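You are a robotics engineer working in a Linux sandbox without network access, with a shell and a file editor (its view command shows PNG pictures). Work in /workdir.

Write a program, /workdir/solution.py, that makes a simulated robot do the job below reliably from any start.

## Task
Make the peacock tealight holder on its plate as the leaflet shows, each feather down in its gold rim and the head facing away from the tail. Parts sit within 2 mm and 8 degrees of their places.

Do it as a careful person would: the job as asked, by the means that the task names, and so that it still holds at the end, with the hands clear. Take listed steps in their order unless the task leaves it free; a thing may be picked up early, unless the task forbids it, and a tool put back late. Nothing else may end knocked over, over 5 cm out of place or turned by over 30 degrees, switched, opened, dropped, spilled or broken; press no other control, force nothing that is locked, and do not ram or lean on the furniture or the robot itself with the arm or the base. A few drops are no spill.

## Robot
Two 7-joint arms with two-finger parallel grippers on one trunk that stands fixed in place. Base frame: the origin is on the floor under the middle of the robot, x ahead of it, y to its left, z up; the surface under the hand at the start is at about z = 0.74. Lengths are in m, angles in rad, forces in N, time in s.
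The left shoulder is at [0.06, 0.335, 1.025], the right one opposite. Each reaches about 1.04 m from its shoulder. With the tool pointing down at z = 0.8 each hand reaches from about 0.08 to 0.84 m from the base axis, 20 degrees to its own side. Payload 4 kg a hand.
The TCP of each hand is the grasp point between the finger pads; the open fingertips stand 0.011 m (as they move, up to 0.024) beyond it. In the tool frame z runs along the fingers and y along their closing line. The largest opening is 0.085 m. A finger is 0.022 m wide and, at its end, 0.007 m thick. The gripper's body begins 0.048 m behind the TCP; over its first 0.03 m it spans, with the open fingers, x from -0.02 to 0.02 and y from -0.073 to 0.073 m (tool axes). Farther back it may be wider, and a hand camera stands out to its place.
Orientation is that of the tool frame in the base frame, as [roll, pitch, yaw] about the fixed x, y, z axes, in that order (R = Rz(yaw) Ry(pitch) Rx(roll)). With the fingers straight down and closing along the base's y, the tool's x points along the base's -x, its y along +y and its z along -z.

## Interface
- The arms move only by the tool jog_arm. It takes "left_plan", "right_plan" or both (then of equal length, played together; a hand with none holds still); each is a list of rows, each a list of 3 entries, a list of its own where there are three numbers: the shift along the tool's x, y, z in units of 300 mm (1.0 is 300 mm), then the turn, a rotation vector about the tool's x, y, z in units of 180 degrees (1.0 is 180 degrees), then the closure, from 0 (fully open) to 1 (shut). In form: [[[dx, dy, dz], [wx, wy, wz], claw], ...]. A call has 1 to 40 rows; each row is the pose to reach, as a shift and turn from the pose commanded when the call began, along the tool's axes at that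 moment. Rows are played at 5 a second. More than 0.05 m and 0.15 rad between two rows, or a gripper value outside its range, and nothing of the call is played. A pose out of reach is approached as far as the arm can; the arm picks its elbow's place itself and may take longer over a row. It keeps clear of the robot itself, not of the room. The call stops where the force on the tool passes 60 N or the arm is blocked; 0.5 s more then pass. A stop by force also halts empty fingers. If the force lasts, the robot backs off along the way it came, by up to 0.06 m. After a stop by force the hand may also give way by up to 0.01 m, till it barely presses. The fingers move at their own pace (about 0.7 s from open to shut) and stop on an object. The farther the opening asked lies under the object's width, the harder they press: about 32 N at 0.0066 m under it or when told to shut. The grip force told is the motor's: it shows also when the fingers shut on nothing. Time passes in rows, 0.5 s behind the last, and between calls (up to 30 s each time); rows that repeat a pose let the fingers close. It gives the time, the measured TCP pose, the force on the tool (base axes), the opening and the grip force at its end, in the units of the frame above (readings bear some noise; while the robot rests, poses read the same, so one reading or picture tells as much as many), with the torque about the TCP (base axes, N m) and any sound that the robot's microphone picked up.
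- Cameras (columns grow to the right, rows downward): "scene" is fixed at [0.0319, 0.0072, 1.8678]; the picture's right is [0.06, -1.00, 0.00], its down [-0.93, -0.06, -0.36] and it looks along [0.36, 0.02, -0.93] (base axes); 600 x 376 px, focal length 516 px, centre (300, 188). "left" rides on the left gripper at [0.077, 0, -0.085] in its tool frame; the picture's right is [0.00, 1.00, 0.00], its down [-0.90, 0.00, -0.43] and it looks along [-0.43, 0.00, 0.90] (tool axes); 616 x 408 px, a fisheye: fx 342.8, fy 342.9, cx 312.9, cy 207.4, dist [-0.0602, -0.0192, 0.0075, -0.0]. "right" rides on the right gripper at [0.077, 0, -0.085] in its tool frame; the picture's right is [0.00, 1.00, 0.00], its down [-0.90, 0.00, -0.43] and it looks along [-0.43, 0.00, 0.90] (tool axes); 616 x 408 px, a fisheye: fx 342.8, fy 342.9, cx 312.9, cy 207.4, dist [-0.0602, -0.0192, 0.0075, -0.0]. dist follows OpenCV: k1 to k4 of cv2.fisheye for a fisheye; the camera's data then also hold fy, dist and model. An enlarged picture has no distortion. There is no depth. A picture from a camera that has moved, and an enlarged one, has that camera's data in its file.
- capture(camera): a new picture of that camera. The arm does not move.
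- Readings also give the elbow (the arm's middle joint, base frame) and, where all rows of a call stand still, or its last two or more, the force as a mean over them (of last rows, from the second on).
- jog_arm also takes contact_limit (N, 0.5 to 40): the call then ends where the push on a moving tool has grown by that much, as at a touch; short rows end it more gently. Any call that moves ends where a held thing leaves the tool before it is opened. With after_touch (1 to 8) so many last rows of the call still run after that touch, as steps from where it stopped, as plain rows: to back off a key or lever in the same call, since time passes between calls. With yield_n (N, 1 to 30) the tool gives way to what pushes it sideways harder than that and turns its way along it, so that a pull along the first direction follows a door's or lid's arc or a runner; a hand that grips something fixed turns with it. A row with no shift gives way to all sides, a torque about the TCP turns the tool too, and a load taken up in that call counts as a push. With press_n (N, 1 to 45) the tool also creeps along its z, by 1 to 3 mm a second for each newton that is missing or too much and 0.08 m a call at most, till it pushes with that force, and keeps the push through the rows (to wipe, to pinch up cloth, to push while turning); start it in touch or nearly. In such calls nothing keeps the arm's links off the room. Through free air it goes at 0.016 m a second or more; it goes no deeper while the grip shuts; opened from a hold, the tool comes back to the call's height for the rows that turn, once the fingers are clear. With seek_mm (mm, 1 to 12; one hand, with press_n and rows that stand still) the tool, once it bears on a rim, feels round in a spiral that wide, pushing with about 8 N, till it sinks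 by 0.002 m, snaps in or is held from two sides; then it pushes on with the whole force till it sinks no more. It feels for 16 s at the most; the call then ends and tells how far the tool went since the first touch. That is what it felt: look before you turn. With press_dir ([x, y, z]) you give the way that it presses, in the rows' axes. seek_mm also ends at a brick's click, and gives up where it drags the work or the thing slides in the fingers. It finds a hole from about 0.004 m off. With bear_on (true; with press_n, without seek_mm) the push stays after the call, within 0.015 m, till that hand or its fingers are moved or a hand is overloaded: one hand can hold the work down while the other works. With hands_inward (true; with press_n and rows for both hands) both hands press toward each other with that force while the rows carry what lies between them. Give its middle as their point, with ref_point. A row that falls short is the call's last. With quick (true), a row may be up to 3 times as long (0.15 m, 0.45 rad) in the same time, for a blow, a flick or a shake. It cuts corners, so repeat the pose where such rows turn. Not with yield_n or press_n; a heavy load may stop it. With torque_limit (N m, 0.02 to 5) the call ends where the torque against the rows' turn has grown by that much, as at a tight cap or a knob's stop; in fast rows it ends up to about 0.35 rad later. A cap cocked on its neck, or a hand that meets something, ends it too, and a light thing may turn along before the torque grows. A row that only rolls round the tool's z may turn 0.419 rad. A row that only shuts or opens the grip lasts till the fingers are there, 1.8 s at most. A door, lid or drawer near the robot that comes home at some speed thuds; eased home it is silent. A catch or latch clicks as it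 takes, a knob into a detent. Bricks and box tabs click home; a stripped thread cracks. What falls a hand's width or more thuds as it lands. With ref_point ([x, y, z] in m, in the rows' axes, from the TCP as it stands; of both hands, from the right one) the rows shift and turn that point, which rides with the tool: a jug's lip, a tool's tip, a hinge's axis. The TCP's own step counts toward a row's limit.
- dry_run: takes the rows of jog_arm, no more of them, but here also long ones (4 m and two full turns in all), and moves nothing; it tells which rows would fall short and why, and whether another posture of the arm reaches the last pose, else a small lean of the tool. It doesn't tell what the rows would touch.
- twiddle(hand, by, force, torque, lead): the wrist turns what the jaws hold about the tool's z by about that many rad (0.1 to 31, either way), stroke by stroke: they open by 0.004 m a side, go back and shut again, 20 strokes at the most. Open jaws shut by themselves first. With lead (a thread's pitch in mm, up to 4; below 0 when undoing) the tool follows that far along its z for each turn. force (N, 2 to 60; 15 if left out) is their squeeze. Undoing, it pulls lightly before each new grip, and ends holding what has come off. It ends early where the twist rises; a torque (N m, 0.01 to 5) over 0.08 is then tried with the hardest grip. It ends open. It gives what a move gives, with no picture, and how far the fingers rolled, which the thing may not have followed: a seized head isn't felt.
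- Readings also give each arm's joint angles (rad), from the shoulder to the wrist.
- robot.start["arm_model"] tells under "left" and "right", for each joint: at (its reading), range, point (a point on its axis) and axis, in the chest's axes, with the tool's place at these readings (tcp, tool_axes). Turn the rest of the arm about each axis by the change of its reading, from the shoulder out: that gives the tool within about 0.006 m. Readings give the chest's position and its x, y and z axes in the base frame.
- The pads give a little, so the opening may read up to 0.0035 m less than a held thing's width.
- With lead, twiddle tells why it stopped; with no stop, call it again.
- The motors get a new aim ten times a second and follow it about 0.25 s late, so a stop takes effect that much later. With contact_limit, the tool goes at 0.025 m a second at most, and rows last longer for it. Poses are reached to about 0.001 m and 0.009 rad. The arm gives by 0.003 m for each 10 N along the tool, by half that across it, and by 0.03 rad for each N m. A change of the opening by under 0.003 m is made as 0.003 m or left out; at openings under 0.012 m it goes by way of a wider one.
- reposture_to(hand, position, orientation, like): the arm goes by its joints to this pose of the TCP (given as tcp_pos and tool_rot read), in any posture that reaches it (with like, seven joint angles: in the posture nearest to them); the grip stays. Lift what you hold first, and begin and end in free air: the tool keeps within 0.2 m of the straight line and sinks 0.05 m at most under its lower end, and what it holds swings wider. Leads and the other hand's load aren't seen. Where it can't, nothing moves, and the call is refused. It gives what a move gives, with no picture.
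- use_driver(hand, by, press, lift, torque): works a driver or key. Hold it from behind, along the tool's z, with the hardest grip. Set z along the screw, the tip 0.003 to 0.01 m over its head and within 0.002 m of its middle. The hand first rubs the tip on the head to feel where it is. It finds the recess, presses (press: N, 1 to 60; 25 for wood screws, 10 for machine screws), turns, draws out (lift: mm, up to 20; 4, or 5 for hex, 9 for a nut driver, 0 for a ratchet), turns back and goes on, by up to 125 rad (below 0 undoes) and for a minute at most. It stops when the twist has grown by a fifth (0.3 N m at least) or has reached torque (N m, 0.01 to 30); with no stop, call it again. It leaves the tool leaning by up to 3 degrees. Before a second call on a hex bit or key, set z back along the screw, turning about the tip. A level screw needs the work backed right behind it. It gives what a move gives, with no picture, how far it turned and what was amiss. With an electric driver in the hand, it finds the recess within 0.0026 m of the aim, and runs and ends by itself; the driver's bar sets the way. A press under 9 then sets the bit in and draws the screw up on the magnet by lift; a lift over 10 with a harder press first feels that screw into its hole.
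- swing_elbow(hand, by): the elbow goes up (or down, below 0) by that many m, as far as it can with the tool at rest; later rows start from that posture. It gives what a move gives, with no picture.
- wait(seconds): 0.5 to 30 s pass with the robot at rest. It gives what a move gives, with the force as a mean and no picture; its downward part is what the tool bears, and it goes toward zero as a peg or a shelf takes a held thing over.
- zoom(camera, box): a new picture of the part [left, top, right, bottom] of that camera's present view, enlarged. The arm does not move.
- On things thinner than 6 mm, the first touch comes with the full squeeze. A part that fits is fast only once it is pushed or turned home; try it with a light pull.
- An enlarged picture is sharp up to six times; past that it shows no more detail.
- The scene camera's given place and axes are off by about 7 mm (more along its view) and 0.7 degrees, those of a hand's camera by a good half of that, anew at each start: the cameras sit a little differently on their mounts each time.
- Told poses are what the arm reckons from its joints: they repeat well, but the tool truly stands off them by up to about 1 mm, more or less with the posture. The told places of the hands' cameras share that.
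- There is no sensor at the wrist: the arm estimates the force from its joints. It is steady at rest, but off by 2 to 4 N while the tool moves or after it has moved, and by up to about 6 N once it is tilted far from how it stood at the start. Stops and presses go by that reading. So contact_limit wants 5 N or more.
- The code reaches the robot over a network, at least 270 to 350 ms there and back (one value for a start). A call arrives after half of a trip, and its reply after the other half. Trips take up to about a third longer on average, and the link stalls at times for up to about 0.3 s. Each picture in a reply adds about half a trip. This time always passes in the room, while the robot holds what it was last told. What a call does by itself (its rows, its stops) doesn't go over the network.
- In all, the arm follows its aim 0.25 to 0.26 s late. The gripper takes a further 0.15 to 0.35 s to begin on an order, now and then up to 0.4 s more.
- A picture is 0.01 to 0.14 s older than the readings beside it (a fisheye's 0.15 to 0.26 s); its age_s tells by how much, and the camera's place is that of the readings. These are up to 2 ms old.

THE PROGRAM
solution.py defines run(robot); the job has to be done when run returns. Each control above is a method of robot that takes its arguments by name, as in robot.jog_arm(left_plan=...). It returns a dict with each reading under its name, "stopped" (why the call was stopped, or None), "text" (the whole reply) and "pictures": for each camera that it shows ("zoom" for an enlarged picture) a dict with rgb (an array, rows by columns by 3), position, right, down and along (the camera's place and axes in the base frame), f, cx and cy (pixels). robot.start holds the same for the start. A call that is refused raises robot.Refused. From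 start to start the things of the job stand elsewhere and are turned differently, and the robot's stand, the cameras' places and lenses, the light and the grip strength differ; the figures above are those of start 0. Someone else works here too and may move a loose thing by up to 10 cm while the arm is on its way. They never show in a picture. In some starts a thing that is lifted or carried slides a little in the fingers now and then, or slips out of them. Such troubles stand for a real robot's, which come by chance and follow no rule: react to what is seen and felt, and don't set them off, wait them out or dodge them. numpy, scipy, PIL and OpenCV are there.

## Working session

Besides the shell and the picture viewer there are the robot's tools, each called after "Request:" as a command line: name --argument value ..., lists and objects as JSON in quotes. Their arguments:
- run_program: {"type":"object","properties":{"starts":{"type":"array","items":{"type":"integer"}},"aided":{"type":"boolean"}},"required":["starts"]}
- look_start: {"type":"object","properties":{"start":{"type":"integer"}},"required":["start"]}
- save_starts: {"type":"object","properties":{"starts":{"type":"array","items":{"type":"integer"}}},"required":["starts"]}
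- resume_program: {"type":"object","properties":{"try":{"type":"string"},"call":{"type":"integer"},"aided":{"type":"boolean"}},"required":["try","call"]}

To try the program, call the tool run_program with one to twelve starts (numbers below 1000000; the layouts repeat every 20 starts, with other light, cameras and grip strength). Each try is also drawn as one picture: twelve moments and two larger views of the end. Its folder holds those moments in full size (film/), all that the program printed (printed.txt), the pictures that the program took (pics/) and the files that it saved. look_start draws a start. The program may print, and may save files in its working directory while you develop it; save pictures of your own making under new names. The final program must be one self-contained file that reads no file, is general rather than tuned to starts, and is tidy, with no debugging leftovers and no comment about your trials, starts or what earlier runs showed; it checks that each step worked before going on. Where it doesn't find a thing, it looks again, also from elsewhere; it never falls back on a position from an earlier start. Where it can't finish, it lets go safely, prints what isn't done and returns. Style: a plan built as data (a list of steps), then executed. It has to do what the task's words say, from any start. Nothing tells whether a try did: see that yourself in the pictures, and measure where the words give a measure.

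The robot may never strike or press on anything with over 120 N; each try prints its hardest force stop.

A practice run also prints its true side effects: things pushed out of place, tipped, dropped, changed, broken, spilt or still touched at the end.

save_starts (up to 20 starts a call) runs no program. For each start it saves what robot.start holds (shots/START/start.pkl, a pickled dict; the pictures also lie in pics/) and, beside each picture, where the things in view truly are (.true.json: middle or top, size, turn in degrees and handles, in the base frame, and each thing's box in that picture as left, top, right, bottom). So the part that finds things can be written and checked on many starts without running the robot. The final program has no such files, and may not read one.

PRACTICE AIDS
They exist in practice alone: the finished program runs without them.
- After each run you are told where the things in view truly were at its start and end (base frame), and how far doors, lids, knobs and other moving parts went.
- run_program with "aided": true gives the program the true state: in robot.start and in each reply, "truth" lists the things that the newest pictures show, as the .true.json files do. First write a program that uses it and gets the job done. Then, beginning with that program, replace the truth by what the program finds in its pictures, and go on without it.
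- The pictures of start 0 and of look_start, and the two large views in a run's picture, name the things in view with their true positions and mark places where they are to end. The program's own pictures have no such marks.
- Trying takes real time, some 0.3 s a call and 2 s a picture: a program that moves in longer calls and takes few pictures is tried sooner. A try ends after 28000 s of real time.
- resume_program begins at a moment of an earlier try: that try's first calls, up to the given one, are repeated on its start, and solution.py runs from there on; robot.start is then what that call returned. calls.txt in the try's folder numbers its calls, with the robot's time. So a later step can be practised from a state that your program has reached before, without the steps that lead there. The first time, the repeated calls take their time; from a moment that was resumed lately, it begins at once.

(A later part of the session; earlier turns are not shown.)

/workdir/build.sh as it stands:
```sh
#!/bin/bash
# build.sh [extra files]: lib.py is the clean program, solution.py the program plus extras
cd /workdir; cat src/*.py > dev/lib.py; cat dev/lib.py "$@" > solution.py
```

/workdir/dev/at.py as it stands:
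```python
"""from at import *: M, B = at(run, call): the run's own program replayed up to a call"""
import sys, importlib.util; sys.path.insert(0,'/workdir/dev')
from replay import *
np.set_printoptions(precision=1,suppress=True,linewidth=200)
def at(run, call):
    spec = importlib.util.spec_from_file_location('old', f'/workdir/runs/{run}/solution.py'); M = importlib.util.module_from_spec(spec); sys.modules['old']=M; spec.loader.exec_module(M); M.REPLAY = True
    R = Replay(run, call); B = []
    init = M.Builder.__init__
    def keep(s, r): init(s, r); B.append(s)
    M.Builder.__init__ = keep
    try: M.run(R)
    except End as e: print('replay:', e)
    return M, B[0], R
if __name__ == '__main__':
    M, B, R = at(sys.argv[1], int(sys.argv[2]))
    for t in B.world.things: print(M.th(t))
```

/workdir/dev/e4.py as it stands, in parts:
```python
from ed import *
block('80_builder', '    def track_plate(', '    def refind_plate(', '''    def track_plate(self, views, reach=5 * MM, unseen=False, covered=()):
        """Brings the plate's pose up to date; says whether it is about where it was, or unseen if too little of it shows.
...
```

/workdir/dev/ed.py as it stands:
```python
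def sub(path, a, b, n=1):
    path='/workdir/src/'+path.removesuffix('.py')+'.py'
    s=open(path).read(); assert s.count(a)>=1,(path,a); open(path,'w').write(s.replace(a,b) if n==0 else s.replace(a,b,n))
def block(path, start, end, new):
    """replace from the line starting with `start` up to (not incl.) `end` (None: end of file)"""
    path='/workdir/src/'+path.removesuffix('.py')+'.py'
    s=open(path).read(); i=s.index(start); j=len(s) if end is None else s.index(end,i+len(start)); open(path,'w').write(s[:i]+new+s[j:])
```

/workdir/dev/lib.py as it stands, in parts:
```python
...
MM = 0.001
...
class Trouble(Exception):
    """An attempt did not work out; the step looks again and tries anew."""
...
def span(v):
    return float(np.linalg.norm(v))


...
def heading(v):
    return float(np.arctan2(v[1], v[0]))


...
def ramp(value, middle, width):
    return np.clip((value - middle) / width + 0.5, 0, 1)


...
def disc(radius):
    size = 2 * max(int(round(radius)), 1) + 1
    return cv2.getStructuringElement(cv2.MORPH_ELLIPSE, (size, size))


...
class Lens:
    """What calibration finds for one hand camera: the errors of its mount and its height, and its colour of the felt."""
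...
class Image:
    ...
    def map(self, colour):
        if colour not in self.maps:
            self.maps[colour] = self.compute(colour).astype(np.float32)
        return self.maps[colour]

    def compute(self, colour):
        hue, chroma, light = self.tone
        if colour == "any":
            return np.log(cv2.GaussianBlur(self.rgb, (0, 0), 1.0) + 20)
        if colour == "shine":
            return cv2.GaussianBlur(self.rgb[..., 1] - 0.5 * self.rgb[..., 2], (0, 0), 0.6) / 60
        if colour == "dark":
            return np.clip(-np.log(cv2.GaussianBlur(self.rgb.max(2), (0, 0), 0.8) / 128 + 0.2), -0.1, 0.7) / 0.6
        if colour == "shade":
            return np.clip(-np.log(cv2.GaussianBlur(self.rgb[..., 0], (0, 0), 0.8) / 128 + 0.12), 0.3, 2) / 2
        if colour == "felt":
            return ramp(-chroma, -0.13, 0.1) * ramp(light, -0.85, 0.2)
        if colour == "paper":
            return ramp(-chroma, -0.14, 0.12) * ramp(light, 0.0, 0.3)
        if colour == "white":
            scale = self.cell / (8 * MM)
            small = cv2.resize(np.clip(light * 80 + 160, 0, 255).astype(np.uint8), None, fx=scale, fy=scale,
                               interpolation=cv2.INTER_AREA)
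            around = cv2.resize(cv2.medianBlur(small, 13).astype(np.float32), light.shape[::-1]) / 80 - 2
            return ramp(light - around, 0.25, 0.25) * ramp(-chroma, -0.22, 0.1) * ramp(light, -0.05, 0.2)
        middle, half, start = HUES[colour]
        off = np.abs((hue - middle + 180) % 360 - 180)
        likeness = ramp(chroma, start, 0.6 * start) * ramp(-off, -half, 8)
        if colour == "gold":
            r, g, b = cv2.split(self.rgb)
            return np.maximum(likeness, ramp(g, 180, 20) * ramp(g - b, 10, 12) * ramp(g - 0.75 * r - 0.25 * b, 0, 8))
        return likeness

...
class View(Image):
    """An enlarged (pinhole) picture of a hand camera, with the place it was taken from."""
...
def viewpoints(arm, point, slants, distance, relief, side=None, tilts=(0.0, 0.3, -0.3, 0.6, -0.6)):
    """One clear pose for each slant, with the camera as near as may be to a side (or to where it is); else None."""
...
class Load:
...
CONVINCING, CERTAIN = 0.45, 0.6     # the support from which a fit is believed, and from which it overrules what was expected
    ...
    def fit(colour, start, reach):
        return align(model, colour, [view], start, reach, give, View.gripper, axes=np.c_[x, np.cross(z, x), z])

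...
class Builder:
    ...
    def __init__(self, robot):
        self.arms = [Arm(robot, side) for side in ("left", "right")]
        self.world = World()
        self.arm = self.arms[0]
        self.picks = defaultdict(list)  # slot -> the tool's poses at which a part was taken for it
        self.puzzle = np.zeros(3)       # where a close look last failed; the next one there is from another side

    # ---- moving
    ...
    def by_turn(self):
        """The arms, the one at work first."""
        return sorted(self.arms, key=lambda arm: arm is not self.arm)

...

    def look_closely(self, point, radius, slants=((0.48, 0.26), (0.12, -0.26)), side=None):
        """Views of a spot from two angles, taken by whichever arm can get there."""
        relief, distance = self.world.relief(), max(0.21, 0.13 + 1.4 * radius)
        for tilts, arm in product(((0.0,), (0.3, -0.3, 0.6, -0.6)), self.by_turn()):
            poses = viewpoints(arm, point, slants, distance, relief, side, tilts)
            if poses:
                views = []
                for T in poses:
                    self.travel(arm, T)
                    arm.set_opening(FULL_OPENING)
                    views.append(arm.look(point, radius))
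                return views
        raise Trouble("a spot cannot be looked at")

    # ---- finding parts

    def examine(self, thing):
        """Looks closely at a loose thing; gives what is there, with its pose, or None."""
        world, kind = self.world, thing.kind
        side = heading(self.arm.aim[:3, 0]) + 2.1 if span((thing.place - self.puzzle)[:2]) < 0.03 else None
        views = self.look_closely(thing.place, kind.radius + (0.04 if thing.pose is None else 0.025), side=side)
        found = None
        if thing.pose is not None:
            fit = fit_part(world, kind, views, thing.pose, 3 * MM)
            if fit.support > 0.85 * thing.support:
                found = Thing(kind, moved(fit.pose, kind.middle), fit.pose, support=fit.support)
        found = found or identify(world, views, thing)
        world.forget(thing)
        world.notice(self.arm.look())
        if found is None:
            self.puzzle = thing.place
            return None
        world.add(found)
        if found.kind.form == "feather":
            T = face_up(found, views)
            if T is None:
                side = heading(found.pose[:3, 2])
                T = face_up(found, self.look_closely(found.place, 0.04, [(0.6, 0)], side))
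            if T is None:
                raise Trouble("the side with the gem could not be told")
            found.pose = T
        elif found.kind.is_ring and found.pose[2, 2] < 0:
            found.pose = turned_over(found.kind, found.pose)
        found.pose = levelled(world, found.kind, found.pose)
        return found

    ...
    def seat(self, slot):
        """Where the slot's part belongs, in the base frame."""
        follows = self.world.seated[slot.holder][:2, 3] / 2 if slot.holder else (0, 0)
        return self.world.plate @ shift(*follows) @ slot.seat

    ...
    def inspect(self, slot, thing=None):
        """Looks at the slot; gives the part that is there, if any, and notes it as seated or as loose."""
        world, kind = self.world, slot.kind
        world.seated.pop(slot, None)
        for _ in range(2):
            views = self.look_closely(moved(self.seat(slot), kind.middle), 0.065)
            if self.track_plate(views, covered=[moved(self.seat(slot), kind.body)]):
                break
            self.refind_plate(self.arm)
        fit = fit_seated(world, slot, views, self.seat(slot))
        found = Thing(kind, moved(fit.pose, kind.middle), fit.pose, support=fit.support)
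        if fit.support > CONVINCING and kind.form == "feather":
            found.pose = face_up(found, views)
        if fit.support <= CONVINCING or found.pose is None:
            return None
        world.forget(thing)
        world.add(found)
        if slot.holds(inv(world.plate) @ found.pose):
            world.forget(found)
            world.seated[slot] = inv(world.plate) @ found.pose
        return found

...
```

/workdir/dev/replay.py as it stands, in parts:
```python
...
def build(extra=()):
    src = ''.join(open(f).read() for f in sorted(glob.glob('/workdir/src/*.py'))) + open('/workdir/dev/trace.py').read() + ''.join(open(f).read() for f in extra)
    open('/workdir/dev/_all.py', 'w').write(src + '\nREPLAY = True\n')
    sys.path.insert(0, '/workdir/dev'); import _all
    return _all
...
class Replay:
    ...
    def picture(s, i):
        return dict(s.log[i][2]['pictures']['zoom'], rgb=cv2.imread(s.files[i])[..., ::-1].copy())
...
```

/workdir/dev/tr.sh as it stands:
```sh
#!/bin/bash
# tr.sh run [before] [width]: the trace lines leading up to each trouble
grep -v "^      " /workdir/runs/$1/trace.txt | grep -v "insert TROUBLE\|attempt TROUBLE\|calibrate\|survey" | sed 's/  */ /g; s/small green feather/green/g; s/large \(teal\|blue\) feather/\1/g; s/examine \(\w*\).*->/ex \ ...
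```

```bash
cd /workdir/dev; cat ../src/40_arm.py ../src/60_grasp.py
```

```text
# ---------------------------------------------------------------- the arms

class Chain:
    """Kinematics of one arm, from the model in robot.start."""

    def __init__(self, start, side):
        model = start["arm_model"][side]
        chest = pose(np.array(start["chest axes"]).T, start["chest position"])
        self.zero = np.array(model["at"])
        self.limits = np.array(model["range"])
        self.points = moved(chest, model["point"])
        self.axes = unit(np.array(model["axis"]) @ chest[:3, :3].T)
        self.tool = chest @ pose(Rotation.from_matrix(np.array(model["tool_axes"]).T).as_matrix(), model["tcp"])
        self.shoulder, self.pole = self.points[1], moved(chest, (-0.05, 0, 0))
        self.wall = -0.6        # the y of the wall on the robot's right; a cautious guess until the table has been seen
        self.shunned = []       # postures that the robot lately failed to get to

    def skeleton(self, joints):
        """The tool's pose, and a point and the direction of each joint's axis."""
        T, points, axes = np.eye(4), np.empty((7, 3)), np.empty((7, 3))
        for i, (point, axis) in enumerate(zip(self.points, self.axes)):
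            points[i], axes[i] = T[:3, :3] @ point + T[:3, 3], T[:3, :3] @ axis
            rotation = spin(axis * (joints[i] - self.zero[i]))
            T = T @ pose(rotation, point - rotation @ point)
        return T @ self.tool, points, axes

    def forward(self, joints):
        """The tool's pose and the Jacobian."""
        T, points, axes = self.skeleton(joints)
        return T, np.vstack([np.cross(axes, T[:3, 3] - points).T, axes.T])

    def room(self, joints):
        """How much farther than needed the links stay from the wall, the other arm and the camera's pole, and the hand from its own arm."""
        T, points, _ = self.skeleton(joints)
        hand = np.linspace(points[5], backed(T, 0.08)[:3, 3], 4)[:, :2]
        links = np.vstack([np.linspace(points[1], points[3], 6)[:, :2], np.linspace(points[3], points[5], 7)[:, :2], hand])
        uprights = ((links, self.shoulder[:2] * (1, -1), 0.2), (links, self.pole[:2], 0.15), (hand, self.shoulder[:2], 0.18))
        return min(links[:, 1].min() - self.wall - 0.065,
                   *(np.linalg.norm(part - upright, axis=1).min() - needed for part, upright, needed in uprights))

    def converge(self, joints, goal):
        joints = joints.copy()
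        for _ in range(30):
            T, jacobian = self.forward(joints)
            error = np.r_[goal[:3, 3] - T[:3, 3], cv2.Rodrigues(goal[:3, :3] @ T[:3, :3].T)[0].ravel()]
            if span(error) < 1e-4:
                return (joints + np.pi) % (2 * np.pi) - np.pi
            jacobian[:, 2] = 0
            step = jacobian.T @ np.linalg.solve(jacobian @ jacobian.T + 1e-4 * np.eye(6), error)
            joints += step * min(1.0, 0.5 / np.abs(step).max())
        return None

    def allows(self, joints, least_room=0.0):
        """Whether a posture keeps off the joints' limits and the robot itself."""
        within = ((joints > self.limits[:, 0] + 0.05) & (joints < self.limits[:, 1] - 0.05)).all() and joints[3] > 0.25
        return bool(within and self.room(joints) > least_room)

    def reaches(self, goal):
        """Whether the pose has a posture that is worth trying."""
        joints = self.solve(goal)
        return joints is not None and all(np.abs(joints - other).max() > 0.25 for other in self.shunned[-4:])

    def solve(self, goal):
        """An elbow-up posture for the pose, away from joint limits, singularities and the robot itself, or None."""
        wrist = moved(goal, [0, 0, -0.31]) - self.shoulder
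        if not 0.29 < span(wrist) < 0.725:
            return None
        for swivel in (0.0, 0.35, -0.35, 0.7, -0.7):
            joints = np.array([0.0, 0.6, swivel, 1.5, 0.0, 1.1, 0.0])
            T = self.forward(joints)[0]
            bearing = heading(wrist) - heading(T[:3, 3] - self.shoulder)
            joints[0] = ((bearing + np.pi) % (2 * np.pi) - np.pi) * np.sign(self.axes[0, 2])
            T, jacobian = self.forward(joints)
            joints[6] = heading(T[:3, :3].T @ goal[:3, 0]) * np.sign(jacobian[3:, 6] @ T[:3, 2])
            joints = self.converge(joints, goal)
            if joints is None:
                continue
            slack = np.minimum(joints - self.limits[:, 0], self.limits[:, 1] - joints)
            if slack.min() > 0.12 and slack[6] > 0.2 and joints[3] > 0.35 and joints[5] > 0.3 and abs(joints[4]) < 2.0:
                if self.room(joints) > 0:
                    return joints
        return None


class Arm:
    """One arm with its gripper and hand camera."""

    def __init__(self, robot, side):
        self.robot, self.side = robot, side
        self.chain = Chain(robot.start, side)
        self.lens = Lens()
        self.closure = 0.0
        self.load = None
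        self.snags = 0          # how many ways in a row it could not follow
        self.bias = np.zeros(3)     # from where the tool reads to where its camera's place puts it
        self.read(robot.start)
        self.aim = self.tcp

    def read(self, reply):
        told = {name[len(self.side) + 1:]: value for name, value in reply.items() if name.startswith(self.side + "_")}
        self.tcp = pose(Rotation.from_euler("xyz", told["tool_rot"]).as_matrix(), told["tcp_pos"] + self.bias)
        self.joints = np.array(told["joint angles"])
        self.opening = told["gripper_width"]
        self.force, self.squeeze = np.array(told["wrist_force"]), told["gripper_force"]
        self.stopped = reply["stopped"]

    def arrive(self, reply, goal):
        """Takes in a move's reply; says whether the move ran to its end."""
        self.read(reply)
        done = not self.stopped and span(self.tcp[:3, 3] - goal[:3, 3]) < 6 * MM
        self.aim = goal if done else self.tcp
        return done

    def hop(self, goal, joints, splits=2):
        """Goes by the joints to the pose, in the posture given; a refused move is tried in halves."""
        try:
            reply = self.robot.reposture_to(
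                hand=self.side, position=(goal[:3, 3] - self.bias).tolist(), like=joints.tolist(),
                orientation=Rotation.from_matrix(goal[:3, :3]).as_euler("xyz").tolist())
        except self.robot.Refused as refusal:
            if not splits:
                raise Trouble(f"the {self.side} arm cannot go there: {refusal}") from None
            middle = (self.joints + joints) / 2
            return self.hop(self.chain.forward(middle)[0], middle, splits - 1) and self.hop(goal, joints, splits - 1)
        return self.arrive(reply, goal)

    def glide(self, goal, pace=0.03, rest=0, **options):
        """Goes in a straight line to the pose, in rows no longer than pace."""
        way = untwist(inv(self.aim) @ goal)
        count = int(np.clip(np.ceil(max(span(way[:3]) / pace, span(way[3:]) / 0.1)), 1, 40 - rest))
        shares = np.r_[np.arange(1, count + 1) / count, np.ones(rest)]
        rows = [[(way[:3] * s / 0.3).tolist(), (way[3:] * s / np.pi).tolist(), self.closure] for s in shares]
        try:
            reply = self.robot.jog_arm(**{self.side + "_plan": rows}, **options)
        except self.robot.Refused as refusal:
            raise Trouble(f"the {self.side} arm cannot go there: {refusal}") from None
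        return self.arrive(reply, goal)

    def raise_elbow(self):
        try:
            self.read(self.robot.swing_elbow(hand=self.side, by=0.2))
        except self.robot.Refused as refusal:
            raise Trouble(f"the {self.side} elbow cannot be raised: {refusal}") from None

    def set_opening(self, opening, rest=1):
        closure = float(np.clip(1 - opening / FULL_OPENING, 0, 1))
        if closure != self.closure:
            self.closure = closure
            self.glide(self.aim, rest=rest)

    @property
    def gripping(self):
        """Whether the fingers, which are never told to shut fully, press on something."""
        return self.squeeze > 1.0

    def extent(self):
        """Points on the hand and on what it holds, in the tool frame."""
        load = [moved(self.load.pose, self.load.kind.body)] if self.load else []
        return np.vstack([hand_points(self.opening), finger_points(self.opening, 0)] + load)

    def look(self, point=None, radius=0.0):
        """A picture of the ball of that radius round the point, or a wide one."""
        box, distance = WIDE_BOX, 1.06 * (moved(self.aim, CAMERA[:3, 3])[2] - TABLE_GUESS)
        if point is not None:
            q = moved(inv(self.aim @ CAMERA @ self.lens.mount), point)
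            off = np.arctan2(span(q[:2]), q[2])
            middle = np.array([313, 207]) + 343 * off * (1 - 0.06 * off ** 2 - 0.02 * off ** 4) * unit(q[:2])
            middle = np.clip(middle, 20, (596, 388))
            half = max(343 * np.arctan2(radius, span(q)), 35)
            box, distance = np.clip(np.r_[middle - half, middle + half], 0, (616, 408, 616, 408)), q[2]
        reply = self.robot.zoom(camera=self.side, box=[int(v) for v in box])
        view = View(reply["pictures"]["zoom"], self.lens, self.opening, distance)
        error = view.tool[:3, 3] - self.tcp[:3, 3]
        self.bias, self.aim, self.tcp = self.bias + error, shift(*error) @ self.aim, shift(*error) @ self.tcp
        return view


# ---------------------------------------------------------------- grasps

DRAG_OPENING = 3 * MM
LEANS = np.array([50, 43, 35, 20, 0]) * DEG     # how far the tool may lean to lay a part down, the best first


@dataclass
class Grasp:
    hold: Hold
    tool: np.ndarray        # the tool's pose in the part's frame
    settled: np.ndarray     # the same once the fingers have squared the part up
    gap: float              # between each open pad and the part
    cost: float
    seats: bool             # whether it is meant to seat the part, or only to move it


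@dataclass
class Load:
    """What a hand holds."""
    kind: Kind
    grasp: Grasp
    pose: np.ndarray        # in the tool frame, as last seen
    taken: np.ndarray = None    # the same, as the fingers closed

    def clearance(self, relief, tool):
        return clearance(relief, tool, self.grasp.hold.width, self.kind.gaps[-1])


def clearance(relief, tool, width, gap):
    """How far the hand, with the fingers anywhere between open and closed, stays clear of things."""
    return min(relief.gap(moved(tool, finger_points(width, gap)), NEAR),
               relief.gap(moved(tool, hand_points(width + 2 * gap)), WIDE) - 2 * MM)


def standoff(kind, grasp):
    """How far the tool draws back from a grasp to be clear of the part."""
    return fingertip(grasp.hold.width) - moved(inv(grasp.tool), kind.body)[:, 2].min() + 18 * MM


def laid(held, limit):
    """The tool's turn that has its part as nearly upright as a lean within the limit allows."""
    back = unit(np.cross(held[:3, 2], -UP)) * max(lean(held) - limit, 0)
    return pose(spin(back) @ held[:3, :3])


def pinches(kind, hold, frame):
    """Where the tool, turned as the frame, may stand on the hold without snagging, and over how many mm its pads bear there."""
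    tips = lattice(np.arange(-6, 7, 3), (0,), np.arange(-8, 12.1, 1)) * MM
    line, body = (moved(inv(frame), points) - tips[:, None] for points in (hold.line, kind.body))
    bearing = ((np.abs(line[..., 0]) < PAD_HALF_WIDTH - 2 * MM) & (line[..., 2] < -0.4 * MM)).sum(1)
    x, y, z = np.abs(body[..., 0]), np.abs(body[..., 1]) - hold.width / 2, body[..., 2]
    snags = (x < 13 * MM) & (z < 0) & (1.5 * MM < y) & (y < 25 * MM)
    snags |= (x < 22 * MM) & ((z < -36 * MM) & (y > -4 * MM) | (z < -43 * MM - fingertip(hold.width)))
    usable = np.isfinite(looseness(bearing)) & ~snags.any(1)
    return tips[usable] - (0, 0, fingertip(hold.width)), bearing[usable]


def looseness(bearing):
    """What it costs to have the pads bear over only so many mm."""
    return np.where(bearing >= 4, 1.5 * np.maximum(6 - bearing, 0) - 0.3 * np.minimum(bearing, 9), np.inf)


def tightness(gaps, least, ample):
    """What it costs to pass things so closely."""
    return np.where(gaps > least, 2 * np.maximum(ample - gaps, 0) / MM, np.inf)


def grasps(thing, seat, relief, tried):
    """The grasps on a thing where it lies, cheapest first: those that can seat it, and those that can move it.

    A grasp costs more from a direction that has been tried on it more than once.
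    """
    kind, seating, moving = thing.kind, [], []
    for hold, side, pitch in product(kind.holds, (1, -1), swings(10)):
        y = side * hold.axis
        z = spin(y * pitch) @ unit(hold.line[0] - hold.line[-1])
        frame = pose(np.c_[np.cross(y, z), y, z], hold.line.mean(0))
        if lean(thing.pose @ frame) > 66 * DEG:
            continue
        places, bearing = pinches(kind, hold, frame)
        if not len(places):
            continue
        costs = hold.cost + hold.fussy * abs(pitch) / DEG + np.abs(places[:, 0]) / (4 * MM) + lean(thing.pose @ frame) / (30 * DEG)
        fingers = finger_points(hold.width, kind.gaps[-1]) + places[:, None]
        up = laid(frame, LEANS[0])[2, :3]
        fall = (moved(inv(frame), kind.body) @ up).min() - (fingers @ up).min(1)
        toppling = max(lean(frame) - 45 * DEG, 0) / (2 * DEG) + tightness(-fall, -np.inf, 1 * MM)
        uses = [(moving, lean(frame) / (30 * DEG) + toppling)]
        glancing = angle_between(moved(frame, CAMERA[:3, 3] - UP * 0.02), UP)
        if lean(frame) < 52 * DEG and glancing < 62 * DEG:
            gaps = relief.gap(moved(seat @ frame, fingers), NEAR)
            uses.append((seating, (lean(frame) + max(glancing - 40 * DEG, 0)) / (8 * DEG) + tightness(gaps, 0.9 * MM, 1.5 * MM)))
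        for (narrowing, gap), roll in product(enumerate(kind.gaps), np.array([0, 12, -12]) * DEG):
            rolled = frame @ turn("x", roll)
            gaps = relief.gap(moved(thing.pose @ rolled, finger_points(hold.width, gap) + places[:, None]), NEAR)
            repeats = sum(angle_between((thing.pose @ rolled)[:3, 2], way) < 7 * DEG for way in tried)
            picking = (costs + 3 * narrowing + abs(roll) / (4 * DEG) + 3 * max(repeats - 1, 0)
                       + tightness(gaps, 0.8 * MM, 2.5 * MM) + looseness(bearing - abs(roll) * hold.width / 2 / MM))
            for found, extra in uses:
                best = (picking + extra).argmin()
                if np.isfinite(picking[best] + extra[best]):
                    place = shift(*places[best])
                    found.append(Grasp(hold, rolled @ place, frame @ place, gap, picking[best] + extra[best], found is seating))
    return [sorted(found, key=lambda grasp: grasp.cost) for found in (seating, moving)]


def can_pick(arm, thing, grasp, relief):
    tool, back = thing.pose @ grasp.tool, standoff(thing.kind, grasp)
    return (all(clearance(relief, backed(tool, part), grasp.hold.width, grasp.gap) > 0.5 * MM for part in np.linspace(0, back, 5))
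            and all(map(arm.chain.reaches, (tool, backed(tool, back), raised(tool, 0.03)))))


def dragging_poses(arm, thing, world):
    """The tool's poses on top of a hemmed-in part, before and after drawing it into the open; None if there are none."""
    relief, body = world.relief(without=thing), moved(thing.pose, thing.kind.body)
    top = np.r_[thing.place[:2], body[:, 2].max() + fingertip(DRAG_OPENING)]

    def room(way):
        free = (all(relief.gap(body + way * share, 0) > -2.5 * MM for share in (0.25, 0.5, 0.75, 1))
                and moved(inv(world.mat), thing.place + way)[0] > -MAT_HALF[0] - TABLE_BEFORE_MAT + 12 * MM)
        return free * sum(relief.gap(body + way, margin) > -2.5 * MM for margin in np.arange(2, 26, 2) * MM)

    for way in sorted(filter(room, circle(0.025, n=16)), key=room, reverse=True):
        tools = (tool_down(top + way * share, heading(arm.aim[:3, 0]) + swing) for share in (0, 0.15, 0.3) for swing in swings(15))
        options = ([tool, shift(*way) @ tool, raised(tool, 0.02)] for tool in tools)
        poses = handiest(arm, (poses for poses in options if all(clearance(relief, T, DRAG_OPENING, 0) > 2.5 * MM for T in poses)))
        if poses:
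            return poses[:2]
    return None


def toppling_poses(arm, thing, world):
    """The tool's poses before and after pushing a feather from its flank onto its back; None without level felt to fall on."""
    relief, body = world.relief(without=thing), moved(thing.pose, thing.kind.body)
    way, height = unit(-thing.pose[:3, 2] * (1, 1, 0)), np.ptp(thing.kind.body[:, 1])
    if (any(world.ground(thing.place + way * far) != world.felt for far in (-10 * MM, height + 15 * MM))
            or any(relief.gap(body + way * height * share, 0) < -2.5 * MM for share in (0.25, 0.5, 0.75, 1))):
        return None
    face = np.r_[moved(thing.pose, 2 * thing.kind.middle * UP)[:2], world.felt + height - 3 * MM + fingertip(DRAG_OPENING)]
    ends = [face + way * (far - DRAG_OPENING / 2 - PAD_THICKNESS) for far in (-3 * MM, height / 2 + 6 * MM)]
    options = ([tool_down(end, heading(way) + side) for end in ends] for side in (np.pi / 2, -np.pi / 2))
    return handiest(arm, (poses for poses in options if all(clearance(relief, T, DRAG_OPENING, 0) > 0.5 * MM for T in poses)))


def nudging_poses(arm, thing, plate, relief):
    """The tool's poses over the high side of a bangle that has caught on the post, and after pressing that side down."""
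    top = moved(thing.pose, thing.kind.body)[:, 2].max() + 1 * MM
    high = unit(-thing.pose[:3, 2] * (1, 1, 0))
    ends = (np.r_[thing.place[:2], top] + 27 * MM * high, plate[:3, 3] + UP * (POST_TOP + 1.5 * MM) + 30 * MM * high)
    options = ([tool_down(end + UP * fingertip(DRAG_OPENING), heading(high) + swing) for end in ends] for swing in swings(45))
    return handiest(arm, (poses for poses in options if all(clearance(relief, T, DRAG_OPENING, 0) > 0 for T in poses)))


def seating_pose(arm, load, seat, relief, least=0.5 * MM):
    """A clear pose of the tool that has its load in the seat, or None; round parts may be turned any way."""
    turns = [0.0]
    if load.kind.form == "round":
        turns = heading(arm.aim[:3, 0]) - heading((seat @ inv(load.pose))[:3, 0]) + swings(15)
    tools = (seat @ turn("z", angle) @ inv(load.pose) for angle in turns)
    poses = handiest(arm, ([tool, raised(tool, 0.06)] for tool in tools if load.clearance(relief, tool) > least))
    return poses[0] if poses else None


def free_spots(world, kind, near):
    """Spots on the felt with room for a part and the hand, the best first."""
    relief, inset = world.relief(), MAT_HALF - kind.radius - 12 * MM
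    spots = moved(world.mat, lattice(*[np.arange(-half, half, 0.01) for half in inset], (0,)))
    room = sum((relief.gap(spots[:, None], kind.radius + margin) > -1 * MM) for margin in np.array([2, 8, 14, 20, 30, 40]) * MM)
    edge = (inset - np.abs(moved(inv(world.mat), spots)[:, :2])).min(1)
    costs = np.linalg.norm(spots - near, axis=1) - 0.07 * room - 3 * np.minimum(edge, 0.04)
    chosen = []
    for spot in spots[room > 0][np.argsort(costs[room > 0])]:
        if all(span(spot - other) > 0.05 for other in chosen):
            chosen.append(spot)
    return chosen


def drawn_aside(tool):
    """The tool moved level toward where it leans, from under a part that it has let go."""
    return pose(None, unit(-tool[:3, 2] * (1, 1, 0)) * 0.022) @ tool


def laying_pose(arm, spots, relief):
    """A clear pose of the tool that has its load on one of the spots, as nearly upright as can be; or None."""
    load, held = arm.load, inv(arm.load.pose)
    fingers = finger_points(load.grasp.hold.width, load.kind.gaps[-1])
    for limit, spot in product(dict.fromkeys(np.minimum(LEANS, lean(held))), spots):
        leaning = laid(held, limit)
        part = moved(leaning @ load.pose, load.kind.body)
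        lowest = min(part[:, 2].min(), moved(leaning, fingers)[:, 2].min() - 0.7 * MM)
        leaning = shift(*-part.mean(0)[:2], -lowest) @ leaning
        tools = (shift(*spot) @ turn("z", angle) @ leaning
                 for angle in heading(arm.aim[:3, 0]) - heading(leaning[:3, 0]) + swings(30))
        options = ([tool, drawn_aside(tool), raised(tool, 0.04)] for tool in tools)
        poses = handiest(arm, (poses for poses in options if all(load.clearance(relief, T) > 0.5 * MM for T in poses)))
        if poses:
            return poses[0]
    return None
```

```bash
cd /workdir/dev; cat > e.py <<'EOF'
from ed import *
sub('30_view','''    @property
    def camera(self):
        return self.told @ self.lens.mount
''','''    def compute(self, colour):
        likeness = super().compute(colour)
        if colour == "white" and self.lens.grey.max() > 220:    # nothing can look much brighter than such felt
            return np.maximum(likeness, ramp(cv2.GaussianBlur(self.raw.min(2).astype(np.float32), (0, 0), 1.0), 244, 12))
        return likeness

    @property
    def camera(self):
        return self.told @ self.lens.mount
''')
sub('80_builder','''        self.puzzle = np.zeros(3)       # where a close look last failed; the next one there is from another side
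''','''        self.puzzles = []               # the arm and the spot of each close look that told nothing
''')
block('80_builder','    def look_closely(','            poses = viewpoints(arm, point, slants, distance, relief, side, tilts)','''    def look_closely(self, point, radius, slants=((0.48, 0.26), (0.12, -0.26)), side=None):
        """Views of a spot from two angles, taken by whichever arm can get there.

        Where such views have told nothing, the next are from another side, and then by the other arm.
        """
        relief, distance = self.world.relief(), max(0.21, 0.13 + 1.4 * radius)
        puzzled = [arm for arm, spot in self.puzzles if span((point - spot)[:2]) < 0.025]
        if puzzled and side is None:
            side = heading(self.arm.aim[:3, 0]) + 2.1
        options = product(((0.0,), (0.3, -0.3, 0.6, -0.6)), self.by_turn())
        for tilts, arm in sorted(options, key=lambda option: puzzled.count(option[1]) // 2):
''')
sub('80_builder','''        raise Trouble("a spot cannot be looked at")
''','''        raise Trouble("a spot cannot be looked at")

    def note_look(self, point, telling):
        if telling:
            self.puzzles = [(arm, spot) for arm, spot in self.puzzles if span((point - spot)[:2]) > 0.025]
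        else:
            self.puzzles.append((self.arm, point))
''')
sub('80_builder','''        side = heading(self.arm.aim[:3, 0]) + 2.1 if span((thing.place - self.puzzle)[:2]) < 0.03 else None
        views = self.look_closely(thing.place, kind.radius + (0.04 if thing.pose is None else 0.025), side=side)
''','''        views = self.look_closely(thing.place, kind.radius + (0.04 if thing.pose is None else 0.025))
''')
sub('80_builder','''        if found is None:
            self.puzzle = thing.place
            return None
''','''        self.note_look(thing.place, found)
        if found is None:
            return None
''')
sub('80_builder','''        if fit.support <= CONVINCING or found.pose is None:
            return None
''','''        telling = fit.support > CONVINCING and found.pose is not None
        self.note_look(self.seat(slot)[:3, 3], telling)
        if not telling:
            return None
''')
EOF
python e.py; cat > w2.py <<'EOF'
from at import *
from rec import draw
import replay
O,B,R=at('028_start144',757)
M=replay.build()
print([a.lens.grey for a in B.arms])
arm=B.arm
ims=[]
for i in (753,755,756):
    v=M.View(R.picture(i),M.Lens(arm.lens.mount,arm.lens.grey,arm.lens.lift),0.0853,0.21 if i<756 else .25)
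    m=(v.map('white')*255).astype(np.uint8)
    ims.append(cv2.resize(m,(500,500)))
cv2.imwrite('/workdir/pics/m.png',np.hstack(ims))
EOF
time python w2.py
```

```text
small green feather in inner rim 3: the small green feather slipped out of the fingers
calls 757 sim 1532 cpu 92 real 92
replay: end
[array([181., 155., 123.]), array([255., 252., 213.])]
real	1m34.283s
user	1m31.840s
sys	0m0.937s
```

View /workdir/pics/m.png

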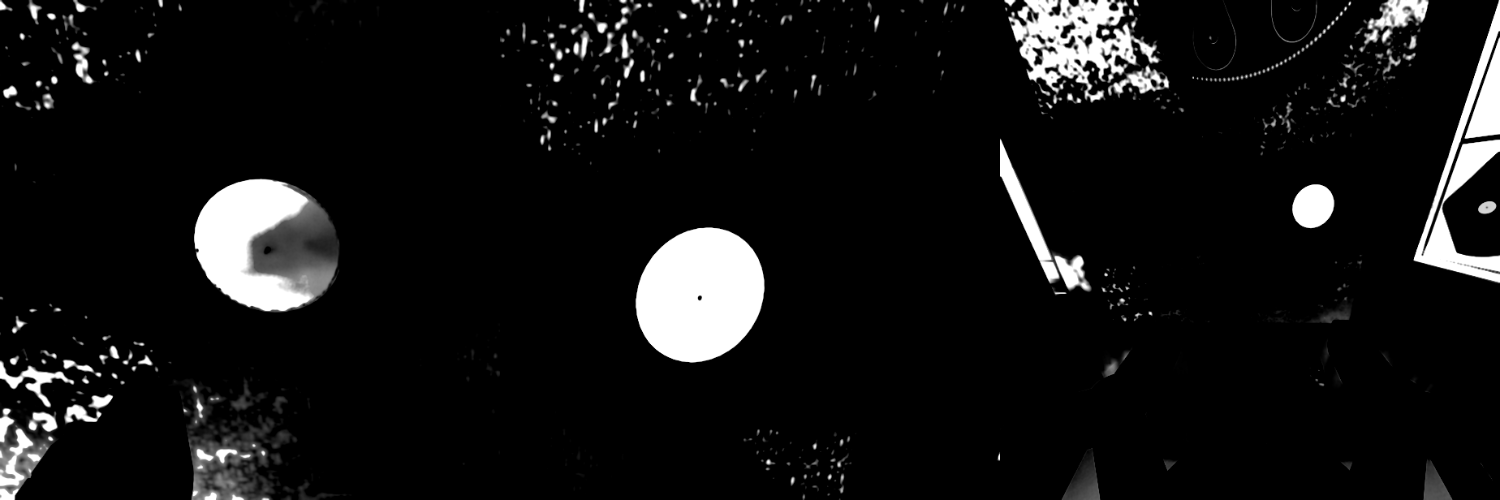

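```bash
cd /workdir/dev; cat > e.py <<'EOF'
from ed import *
sub('30_view','''            return np.maximum(likeness, ramp(cv2.GaussianBlur(self.raw.min(2).astype(np.float32), (0, 0), 1.0), 244, 12))
''','''            glare = ramp(self.raw.min(2).astype(np.float32), 244, 12)
            return np.maximum(likeness, cv2.morphologyEx(glare, cv2.MORPH_OPEN, disc(2 * MM / self.cell)))
''')
EOF
python e.py; cd ..; ./build.sh dev/trace.py; python -c "import solution"; cd dev; for r in 137 139 146; do echo == $r; ./tr.sh 028_start$r 4 200; done
```

```text
== 137
[ 110 283] ex left green [ 320.1 126.1 751.6 0. -0. -128.2] s0.99 n1 mid [317.8 123.2 756. ] TRUE large blue f [330. 220. 757.] yaw-34 tilt0 
[ 110 283] choose_grasp left w16 gap3.5 lean0 cost-1.8 [ 0. 0. 28.7 180. 0. 0. ] tool [ 320.1 126.1 780.3 -180. -0. -128.2] 
[ 117 298] ml s0.98 d[ 0. -0.1] yaw-0.1 mid [ 4.1 -0.1 23.4] TRUE large blue f [-79.9 50.4 23.9] yaw94 tilt0 
[ 118 300] pick opening 14.8 F 17.3 load [ -0.4 -0.1 29.3 -180. 0. 0.1] 
[ 120 304] STOPPED reposture_to stopped (left hand): the held thing left the tool; the commanded pose is now the measured one
--
[ 194 427] route left 4 legs 
[ 203 448] lay_down green [457.5 58.4 763.9] s0.80 n2 
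[ 203 448] attempt ==== green in inner rim 5 False 
[ 210 457] ex left green [459.3 46.9 757.6 89.8 25.5 147.9] s0.99 n1 mid [459.6 53.7 756.1] TRUE large blue f [578. 96. 757.] yaw89 tilt0 
[ 214 473] STOPPED jog_arm stopped in row 8 (left hand): the force on the tool changed by as much as was asked; the commanded pose now lies on the row's line, as far along as the tool got
--
[ 432 866] choose_grasp right w24 gap3.5 lean0 cost-1.8 [ 0. 0. 28.4 180. 0. 0. ] tool [335.9 216.8 780. 180. -0. 146.3] 
[ 439 880] ml s1.00 d[-0.1 -0.1] yaw-0.2 mid [ 5.3 -0.1 22.9] TRUE large blue f [ 6.9 -0. 23.5] yaw-180 tilt0 
[ 440 882] pick opening 22.4 F 16.9 load [ 0.4 -0.1 28.8 -180. -0. 0.2] 
[ 442 887] ml s0.97 d[-1.1 0.6] yaw-6.0 mid [ 4.2 0.5 22.9] TRUE large blue f [ 5.2 1.2 22.2] yaw173 tilt1 
[ 443 889] line_up TROUBLE the blue has moved in the fingers
--
[ 690 1330] tp True s0.98/62 d[ 0.4 -0.6 -0.5 0. 0. 0.1] 
[ 690 1330] inspect peacock head in its socket: True [ 0.1 0.1 0. 0. -0. -0.1] 0.98 0.55 0.65 0.64 0.64 0.63 TRUE peacock head [ 5.3 -0.7 39.4] yaw90 tilt0 
[ 690 1330] attempt ==== peacock head in its socket True (3.1s)
[ 693 1342] tp True s0.92/346 d[ 1.7 -1.8 0. -0. -0. 0.2] 
[ 693 1342] refind_plate [ 445.7 -125.8 763.6 -0. -0. 0.2] 
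== 139
[ 495 928] inspect gold bangle number 2 on the post: True [ 0.1 -0.5 -0. 0. -0. -0. ] 0.83 0.82 0.81 0.83 0.82 0.58 TRUE gold silk ba [ 1.4 -0.9 4.5] yaw171 tilt0 
[ 495 928] attempt ==== gold bangle number 2 on the post True (5.2s)
[ 500 936] ex right purple bangle [ 472.5 -492.7 746.1 11.6 3. -10.2] s0.91 n1 mid [ 472.6 -493.7 751. ] TRUE purple silk [ 474. -495. 751.] yaw164 tilt12 
[ 500 936] choose_grasp right w62 gap4.0 lean0 cost-2.3 [ 0. 0. 18.3 180. 0. -75. ] tool [ 472.8 -496.4 764. -180. 11.9 -85.5] 
[ 507 952] STOPPED jog_arm stopped in row 2 (right hand): the held thing left the tool; the commanded pose is now the measured one
[ 508 954] STOPPED jog_arm stopped in row 2 (right hand): the held thing left the tool; the commanded pose is now the measured one
[ 510 956] pick TROUBLE the fingers did not close on the purple bangle
[ 517 963] ex right purple bangle [ 473. -492.9 746.1 12.8 -1.5 2.6] s0.77 n1 mid [ 472.9 -494. 751. ] TRUE purple silk [ 474. -494. 751.] yaw166 tilt12 
[ 517 963] choose_grasp right w62 gap4.0 lean0 cost-2.2 [ 0. 0. 18.3 -180. 0. -90. ] tool [ 472.7 -497. 764. -178.4 12.8 -87. ] 
[ 524 978] STOPPED jog_arm stopped in row 2 (right hand): the held thing left the tool; the commanded pose is now the measured one
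--
[ 610 1119] tp True s0.98/42 d[ 0.5 0.3 0. 0. -0. -0.1] 
[ 612 1122] ml s0.84 d[0. 0.1] yaw-0.1 mid [2.6 0.2 3.1] TRUE peacock head [ 1.8 -0.8 3.8] yaw85 tilt0 
[ 612 1122] tp True s1.00/24 d[-0.4 -0.2 -0. 0. 0. -0. ] 
[ 612 1122] line_up True off [-0.5 -0. 13.6 -0.1 0.1 -0.1] aim-tcp [-0.3 0.3 0.2] 
[ 613 1124] STOPPED jog_arm stopped in row 7 (right hand): the force on the tool changed by as much as was asked; the commanded pose now lies on the row's line, as far along as the tool got
--
[ 617 1128] tp True s0.93/42 d[-0.1 -0.2 -0. 0. -0. -0.1] 
[ 619 1131] ml s0.94 d[0. 0.1] yaw-0.1 mid [2.6 0.2 3.1] TRUE peacock head [ 1.7 -0.6 4.2] yaw85 tilt0 
[ 619 1131] tp True s0.85/27 d[ 0.1 0.3 -0. 0. -0. 0. ] 
[ 619 1131] line_up True off [-0.5 0.2 14. -0.2 0.2 -0.1] aim-tcp [-0.2 0.3 0.1] 
[ 620 1133] STOPPED jog_arm stopped in row 7 (right hand): the force on the tool changed by as much as was asked; the commanded pose now lies on the row's line, as far along as the tool got
--
[ 634 1153] tp True s1.00/117 d[-0. 0.5 -0.6 -0. -0. 0.2] 
[ 634 1153] inspect peacock head in its socket: True [ 0.1 -0.1 0. -0. -0. -3.5] 1.00 0.64 0.70 0.68 0.68 0.67 TRUE peacock head [ 2.6 1.1 39.4] yaw87 tilt0 
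[ 634 1153] attempt ==== peacock head in its socket True (4.1s)
[ 637 1156] tp True s0.93/353 d[ 1.8 0.1 0. 0. -0. 0.1] 
[ 637 1156] refind_plate [ 493.8 -123.9 763.5 0. -0. 0.1] 
== 146
[ 243 530] inspect teal in outer rim 3: True [-0.5 -0.4 -0.5 0.1 0.5 1.1] 1.00 0.91 0.96 0.95 0.93 0.93 TRUE large teal f [ 5.6 -0.8 5.3] yaw-179 tilt0 
[ 243 530] attempt ==== teal in outer rim 3 True 
[ 250 540] ex left teal [ 751. 255.8 744.7 -5.8 17.8 -133.3] s0.66 n1 mid [746.5 250.1 748.6] TRUE large teal f [747. 251. 746.] yaw46 tilt0 
[ 250 540] choose_grasp left w24 gap3.5 lean20 cost-0.4 [ -7.7 -1.4 27.1 -180. 20. -170. ] tool [ 751.4 254.2 772.9 -177.6 1.5 58.1] 
[ 259 563] pick TROUBLE the fingers did not close on the teal
--
[ 290 611] attempt ==== teal in outer rim 5 True (3.0s)
[ 296 623] ex left teal [ 749.6 255.4 744.6 -11.2 17. -139.1] s0.70 n1 mid [745. 249.9 748.4] TRUE large teal f [746. 251. 746.] yaw43 tilt0 
[ 296 623] choose_grasp left w24 gap3.5 lean20 cost4.7 [ -0.3 -4.3 25.9 168. 20. -170. ] tool [744.6 250. 769.7 175.6 1.2 54. ] 
[ 304 644] pick opening 22.4 F 22.5 load [ -1.1 -0.2 25.7 -180. 20. -170. ] 
[ 309 653] STOPPED jog_arm stopped in row 6 (left hand): the force on the tool changed by as much as was asked; the commanded pose now lies on the row's line, as far along as the tool got
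--
[ 312 658] attempt ==== teal in outer rim 7 False 
[ 318 665] ex left teal [ 519.7 217.3 753.3 23.3 11.7 -135.1] s0.68 n1 mid [513.3 214.3 757.5] TRUE large teal f [514. 216. 757.] yaw43 tilt0 
[ 318 665] choose_grasp left w24 gap2.0 lean20 cost13.1 [ -5.4 1.9 30. 180. -20. -19. ] tool [ 512.2 224.2 782.1 -162.5 -0.5 -159.7] 
[ 325 679] ml s0.63 d[ 0.9 -1.5] yaw13.5 mid [ 3.3 -3.4 27.8] TRUE large teal f [ 0.1 -4.4 28.7] yaw203 tilt4 
[ 326 681] pick TROUBLE the teal slipped out of the fingers
--
[ 374 765] pick opening 22.4 F 21.7 load [ -0.3 0.2 28. -180. 0. -177.1] 
[ 377 768] ml s0.93 d[-0. 0.1] yaw0.8 mid [-6. -0.4 22.1] TRUE large blue f [-6.5 -0.6 22.7] yaw-1 tilt1 
[ 377 768] tp True s0.90/39 d[ 1.1 -0.1 -0. 0. 0. -0. ] 
[ 379 770] ml s0.91 d[ 0.1 -0.1] yaw0.1 mid [-5.9 -0.6 22.1] TRUE large blue f [-6.8 -0.5 22.4] yaw-1 tilt1 
[ 379 770] tp False s0.52/25 d[-0.4 0. -0. 0. 0. -0. ] 
[ 379 770] line_up False off [ 0.1 0.4 5.7 -0.2 0.2 -0.5] aim-tcp [ 0.6 -0.1 -0. ] 
[ 383 780] tp True s0.96/544 d[ 2. 0.6 0. 0. -0. -0.2] 
[ 383 780] refind_plate [494. 24.6 763.7 0. -0. -0.2] 
--
[ 622 1164] choose_grasp right w22 gap9.0 lean0 cost-2.7 [ 0.6 0. 44. 180. 0. 180. ] tool [ 589. -236.4 795.7 -180. 0. 95.7] 
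[ 629 1180] ml s0.98 d[-0.7 -0.1] yaw-0.1 mid [-2.9 -0.1 3.8] TRUE peacock head [-3.5 -0.5 3.5] yaw-90 tilt0 
[ 630 1183] pick opening 18.1 F 13.8 load [ 0.2 0.1 44.3 -180. -0. -179.9] 
[ 633 1192] ml s0.78 d[1.2 0.1] yaw-0.2 mid [-1.7 -0. 3.8] TRUE peacock head [-4.2 0. 6.4] yaw-90 tilt0 
[ 634 1194] line_up TROUBLE the peacock head has moved in the fingers
--
[ 666 1247] tp True s0.99/93 d[ 0. -0.1 -0.3 0. 0. -0.2] 
[ 666 1247] inspect peacock head in its socket: True [-0.2 0. 0. 0. -0. 1.6] 0.99 0.52 0.60 0.59 0.59 0.60 TRUE peacock head [ 4.7 0.4 39.3] yaw-270 tilt0 
[ 666 1247] attempt ==== peacock head in its socket True (3.1s)
[ 669 1259] tp True s0.85/352 d[ 3.1 1.3 0. 0. -0. -0.1] 
[ 669 1259] refind_plate [495.1 25.3 763.7 0. -0. -0.1] 
```

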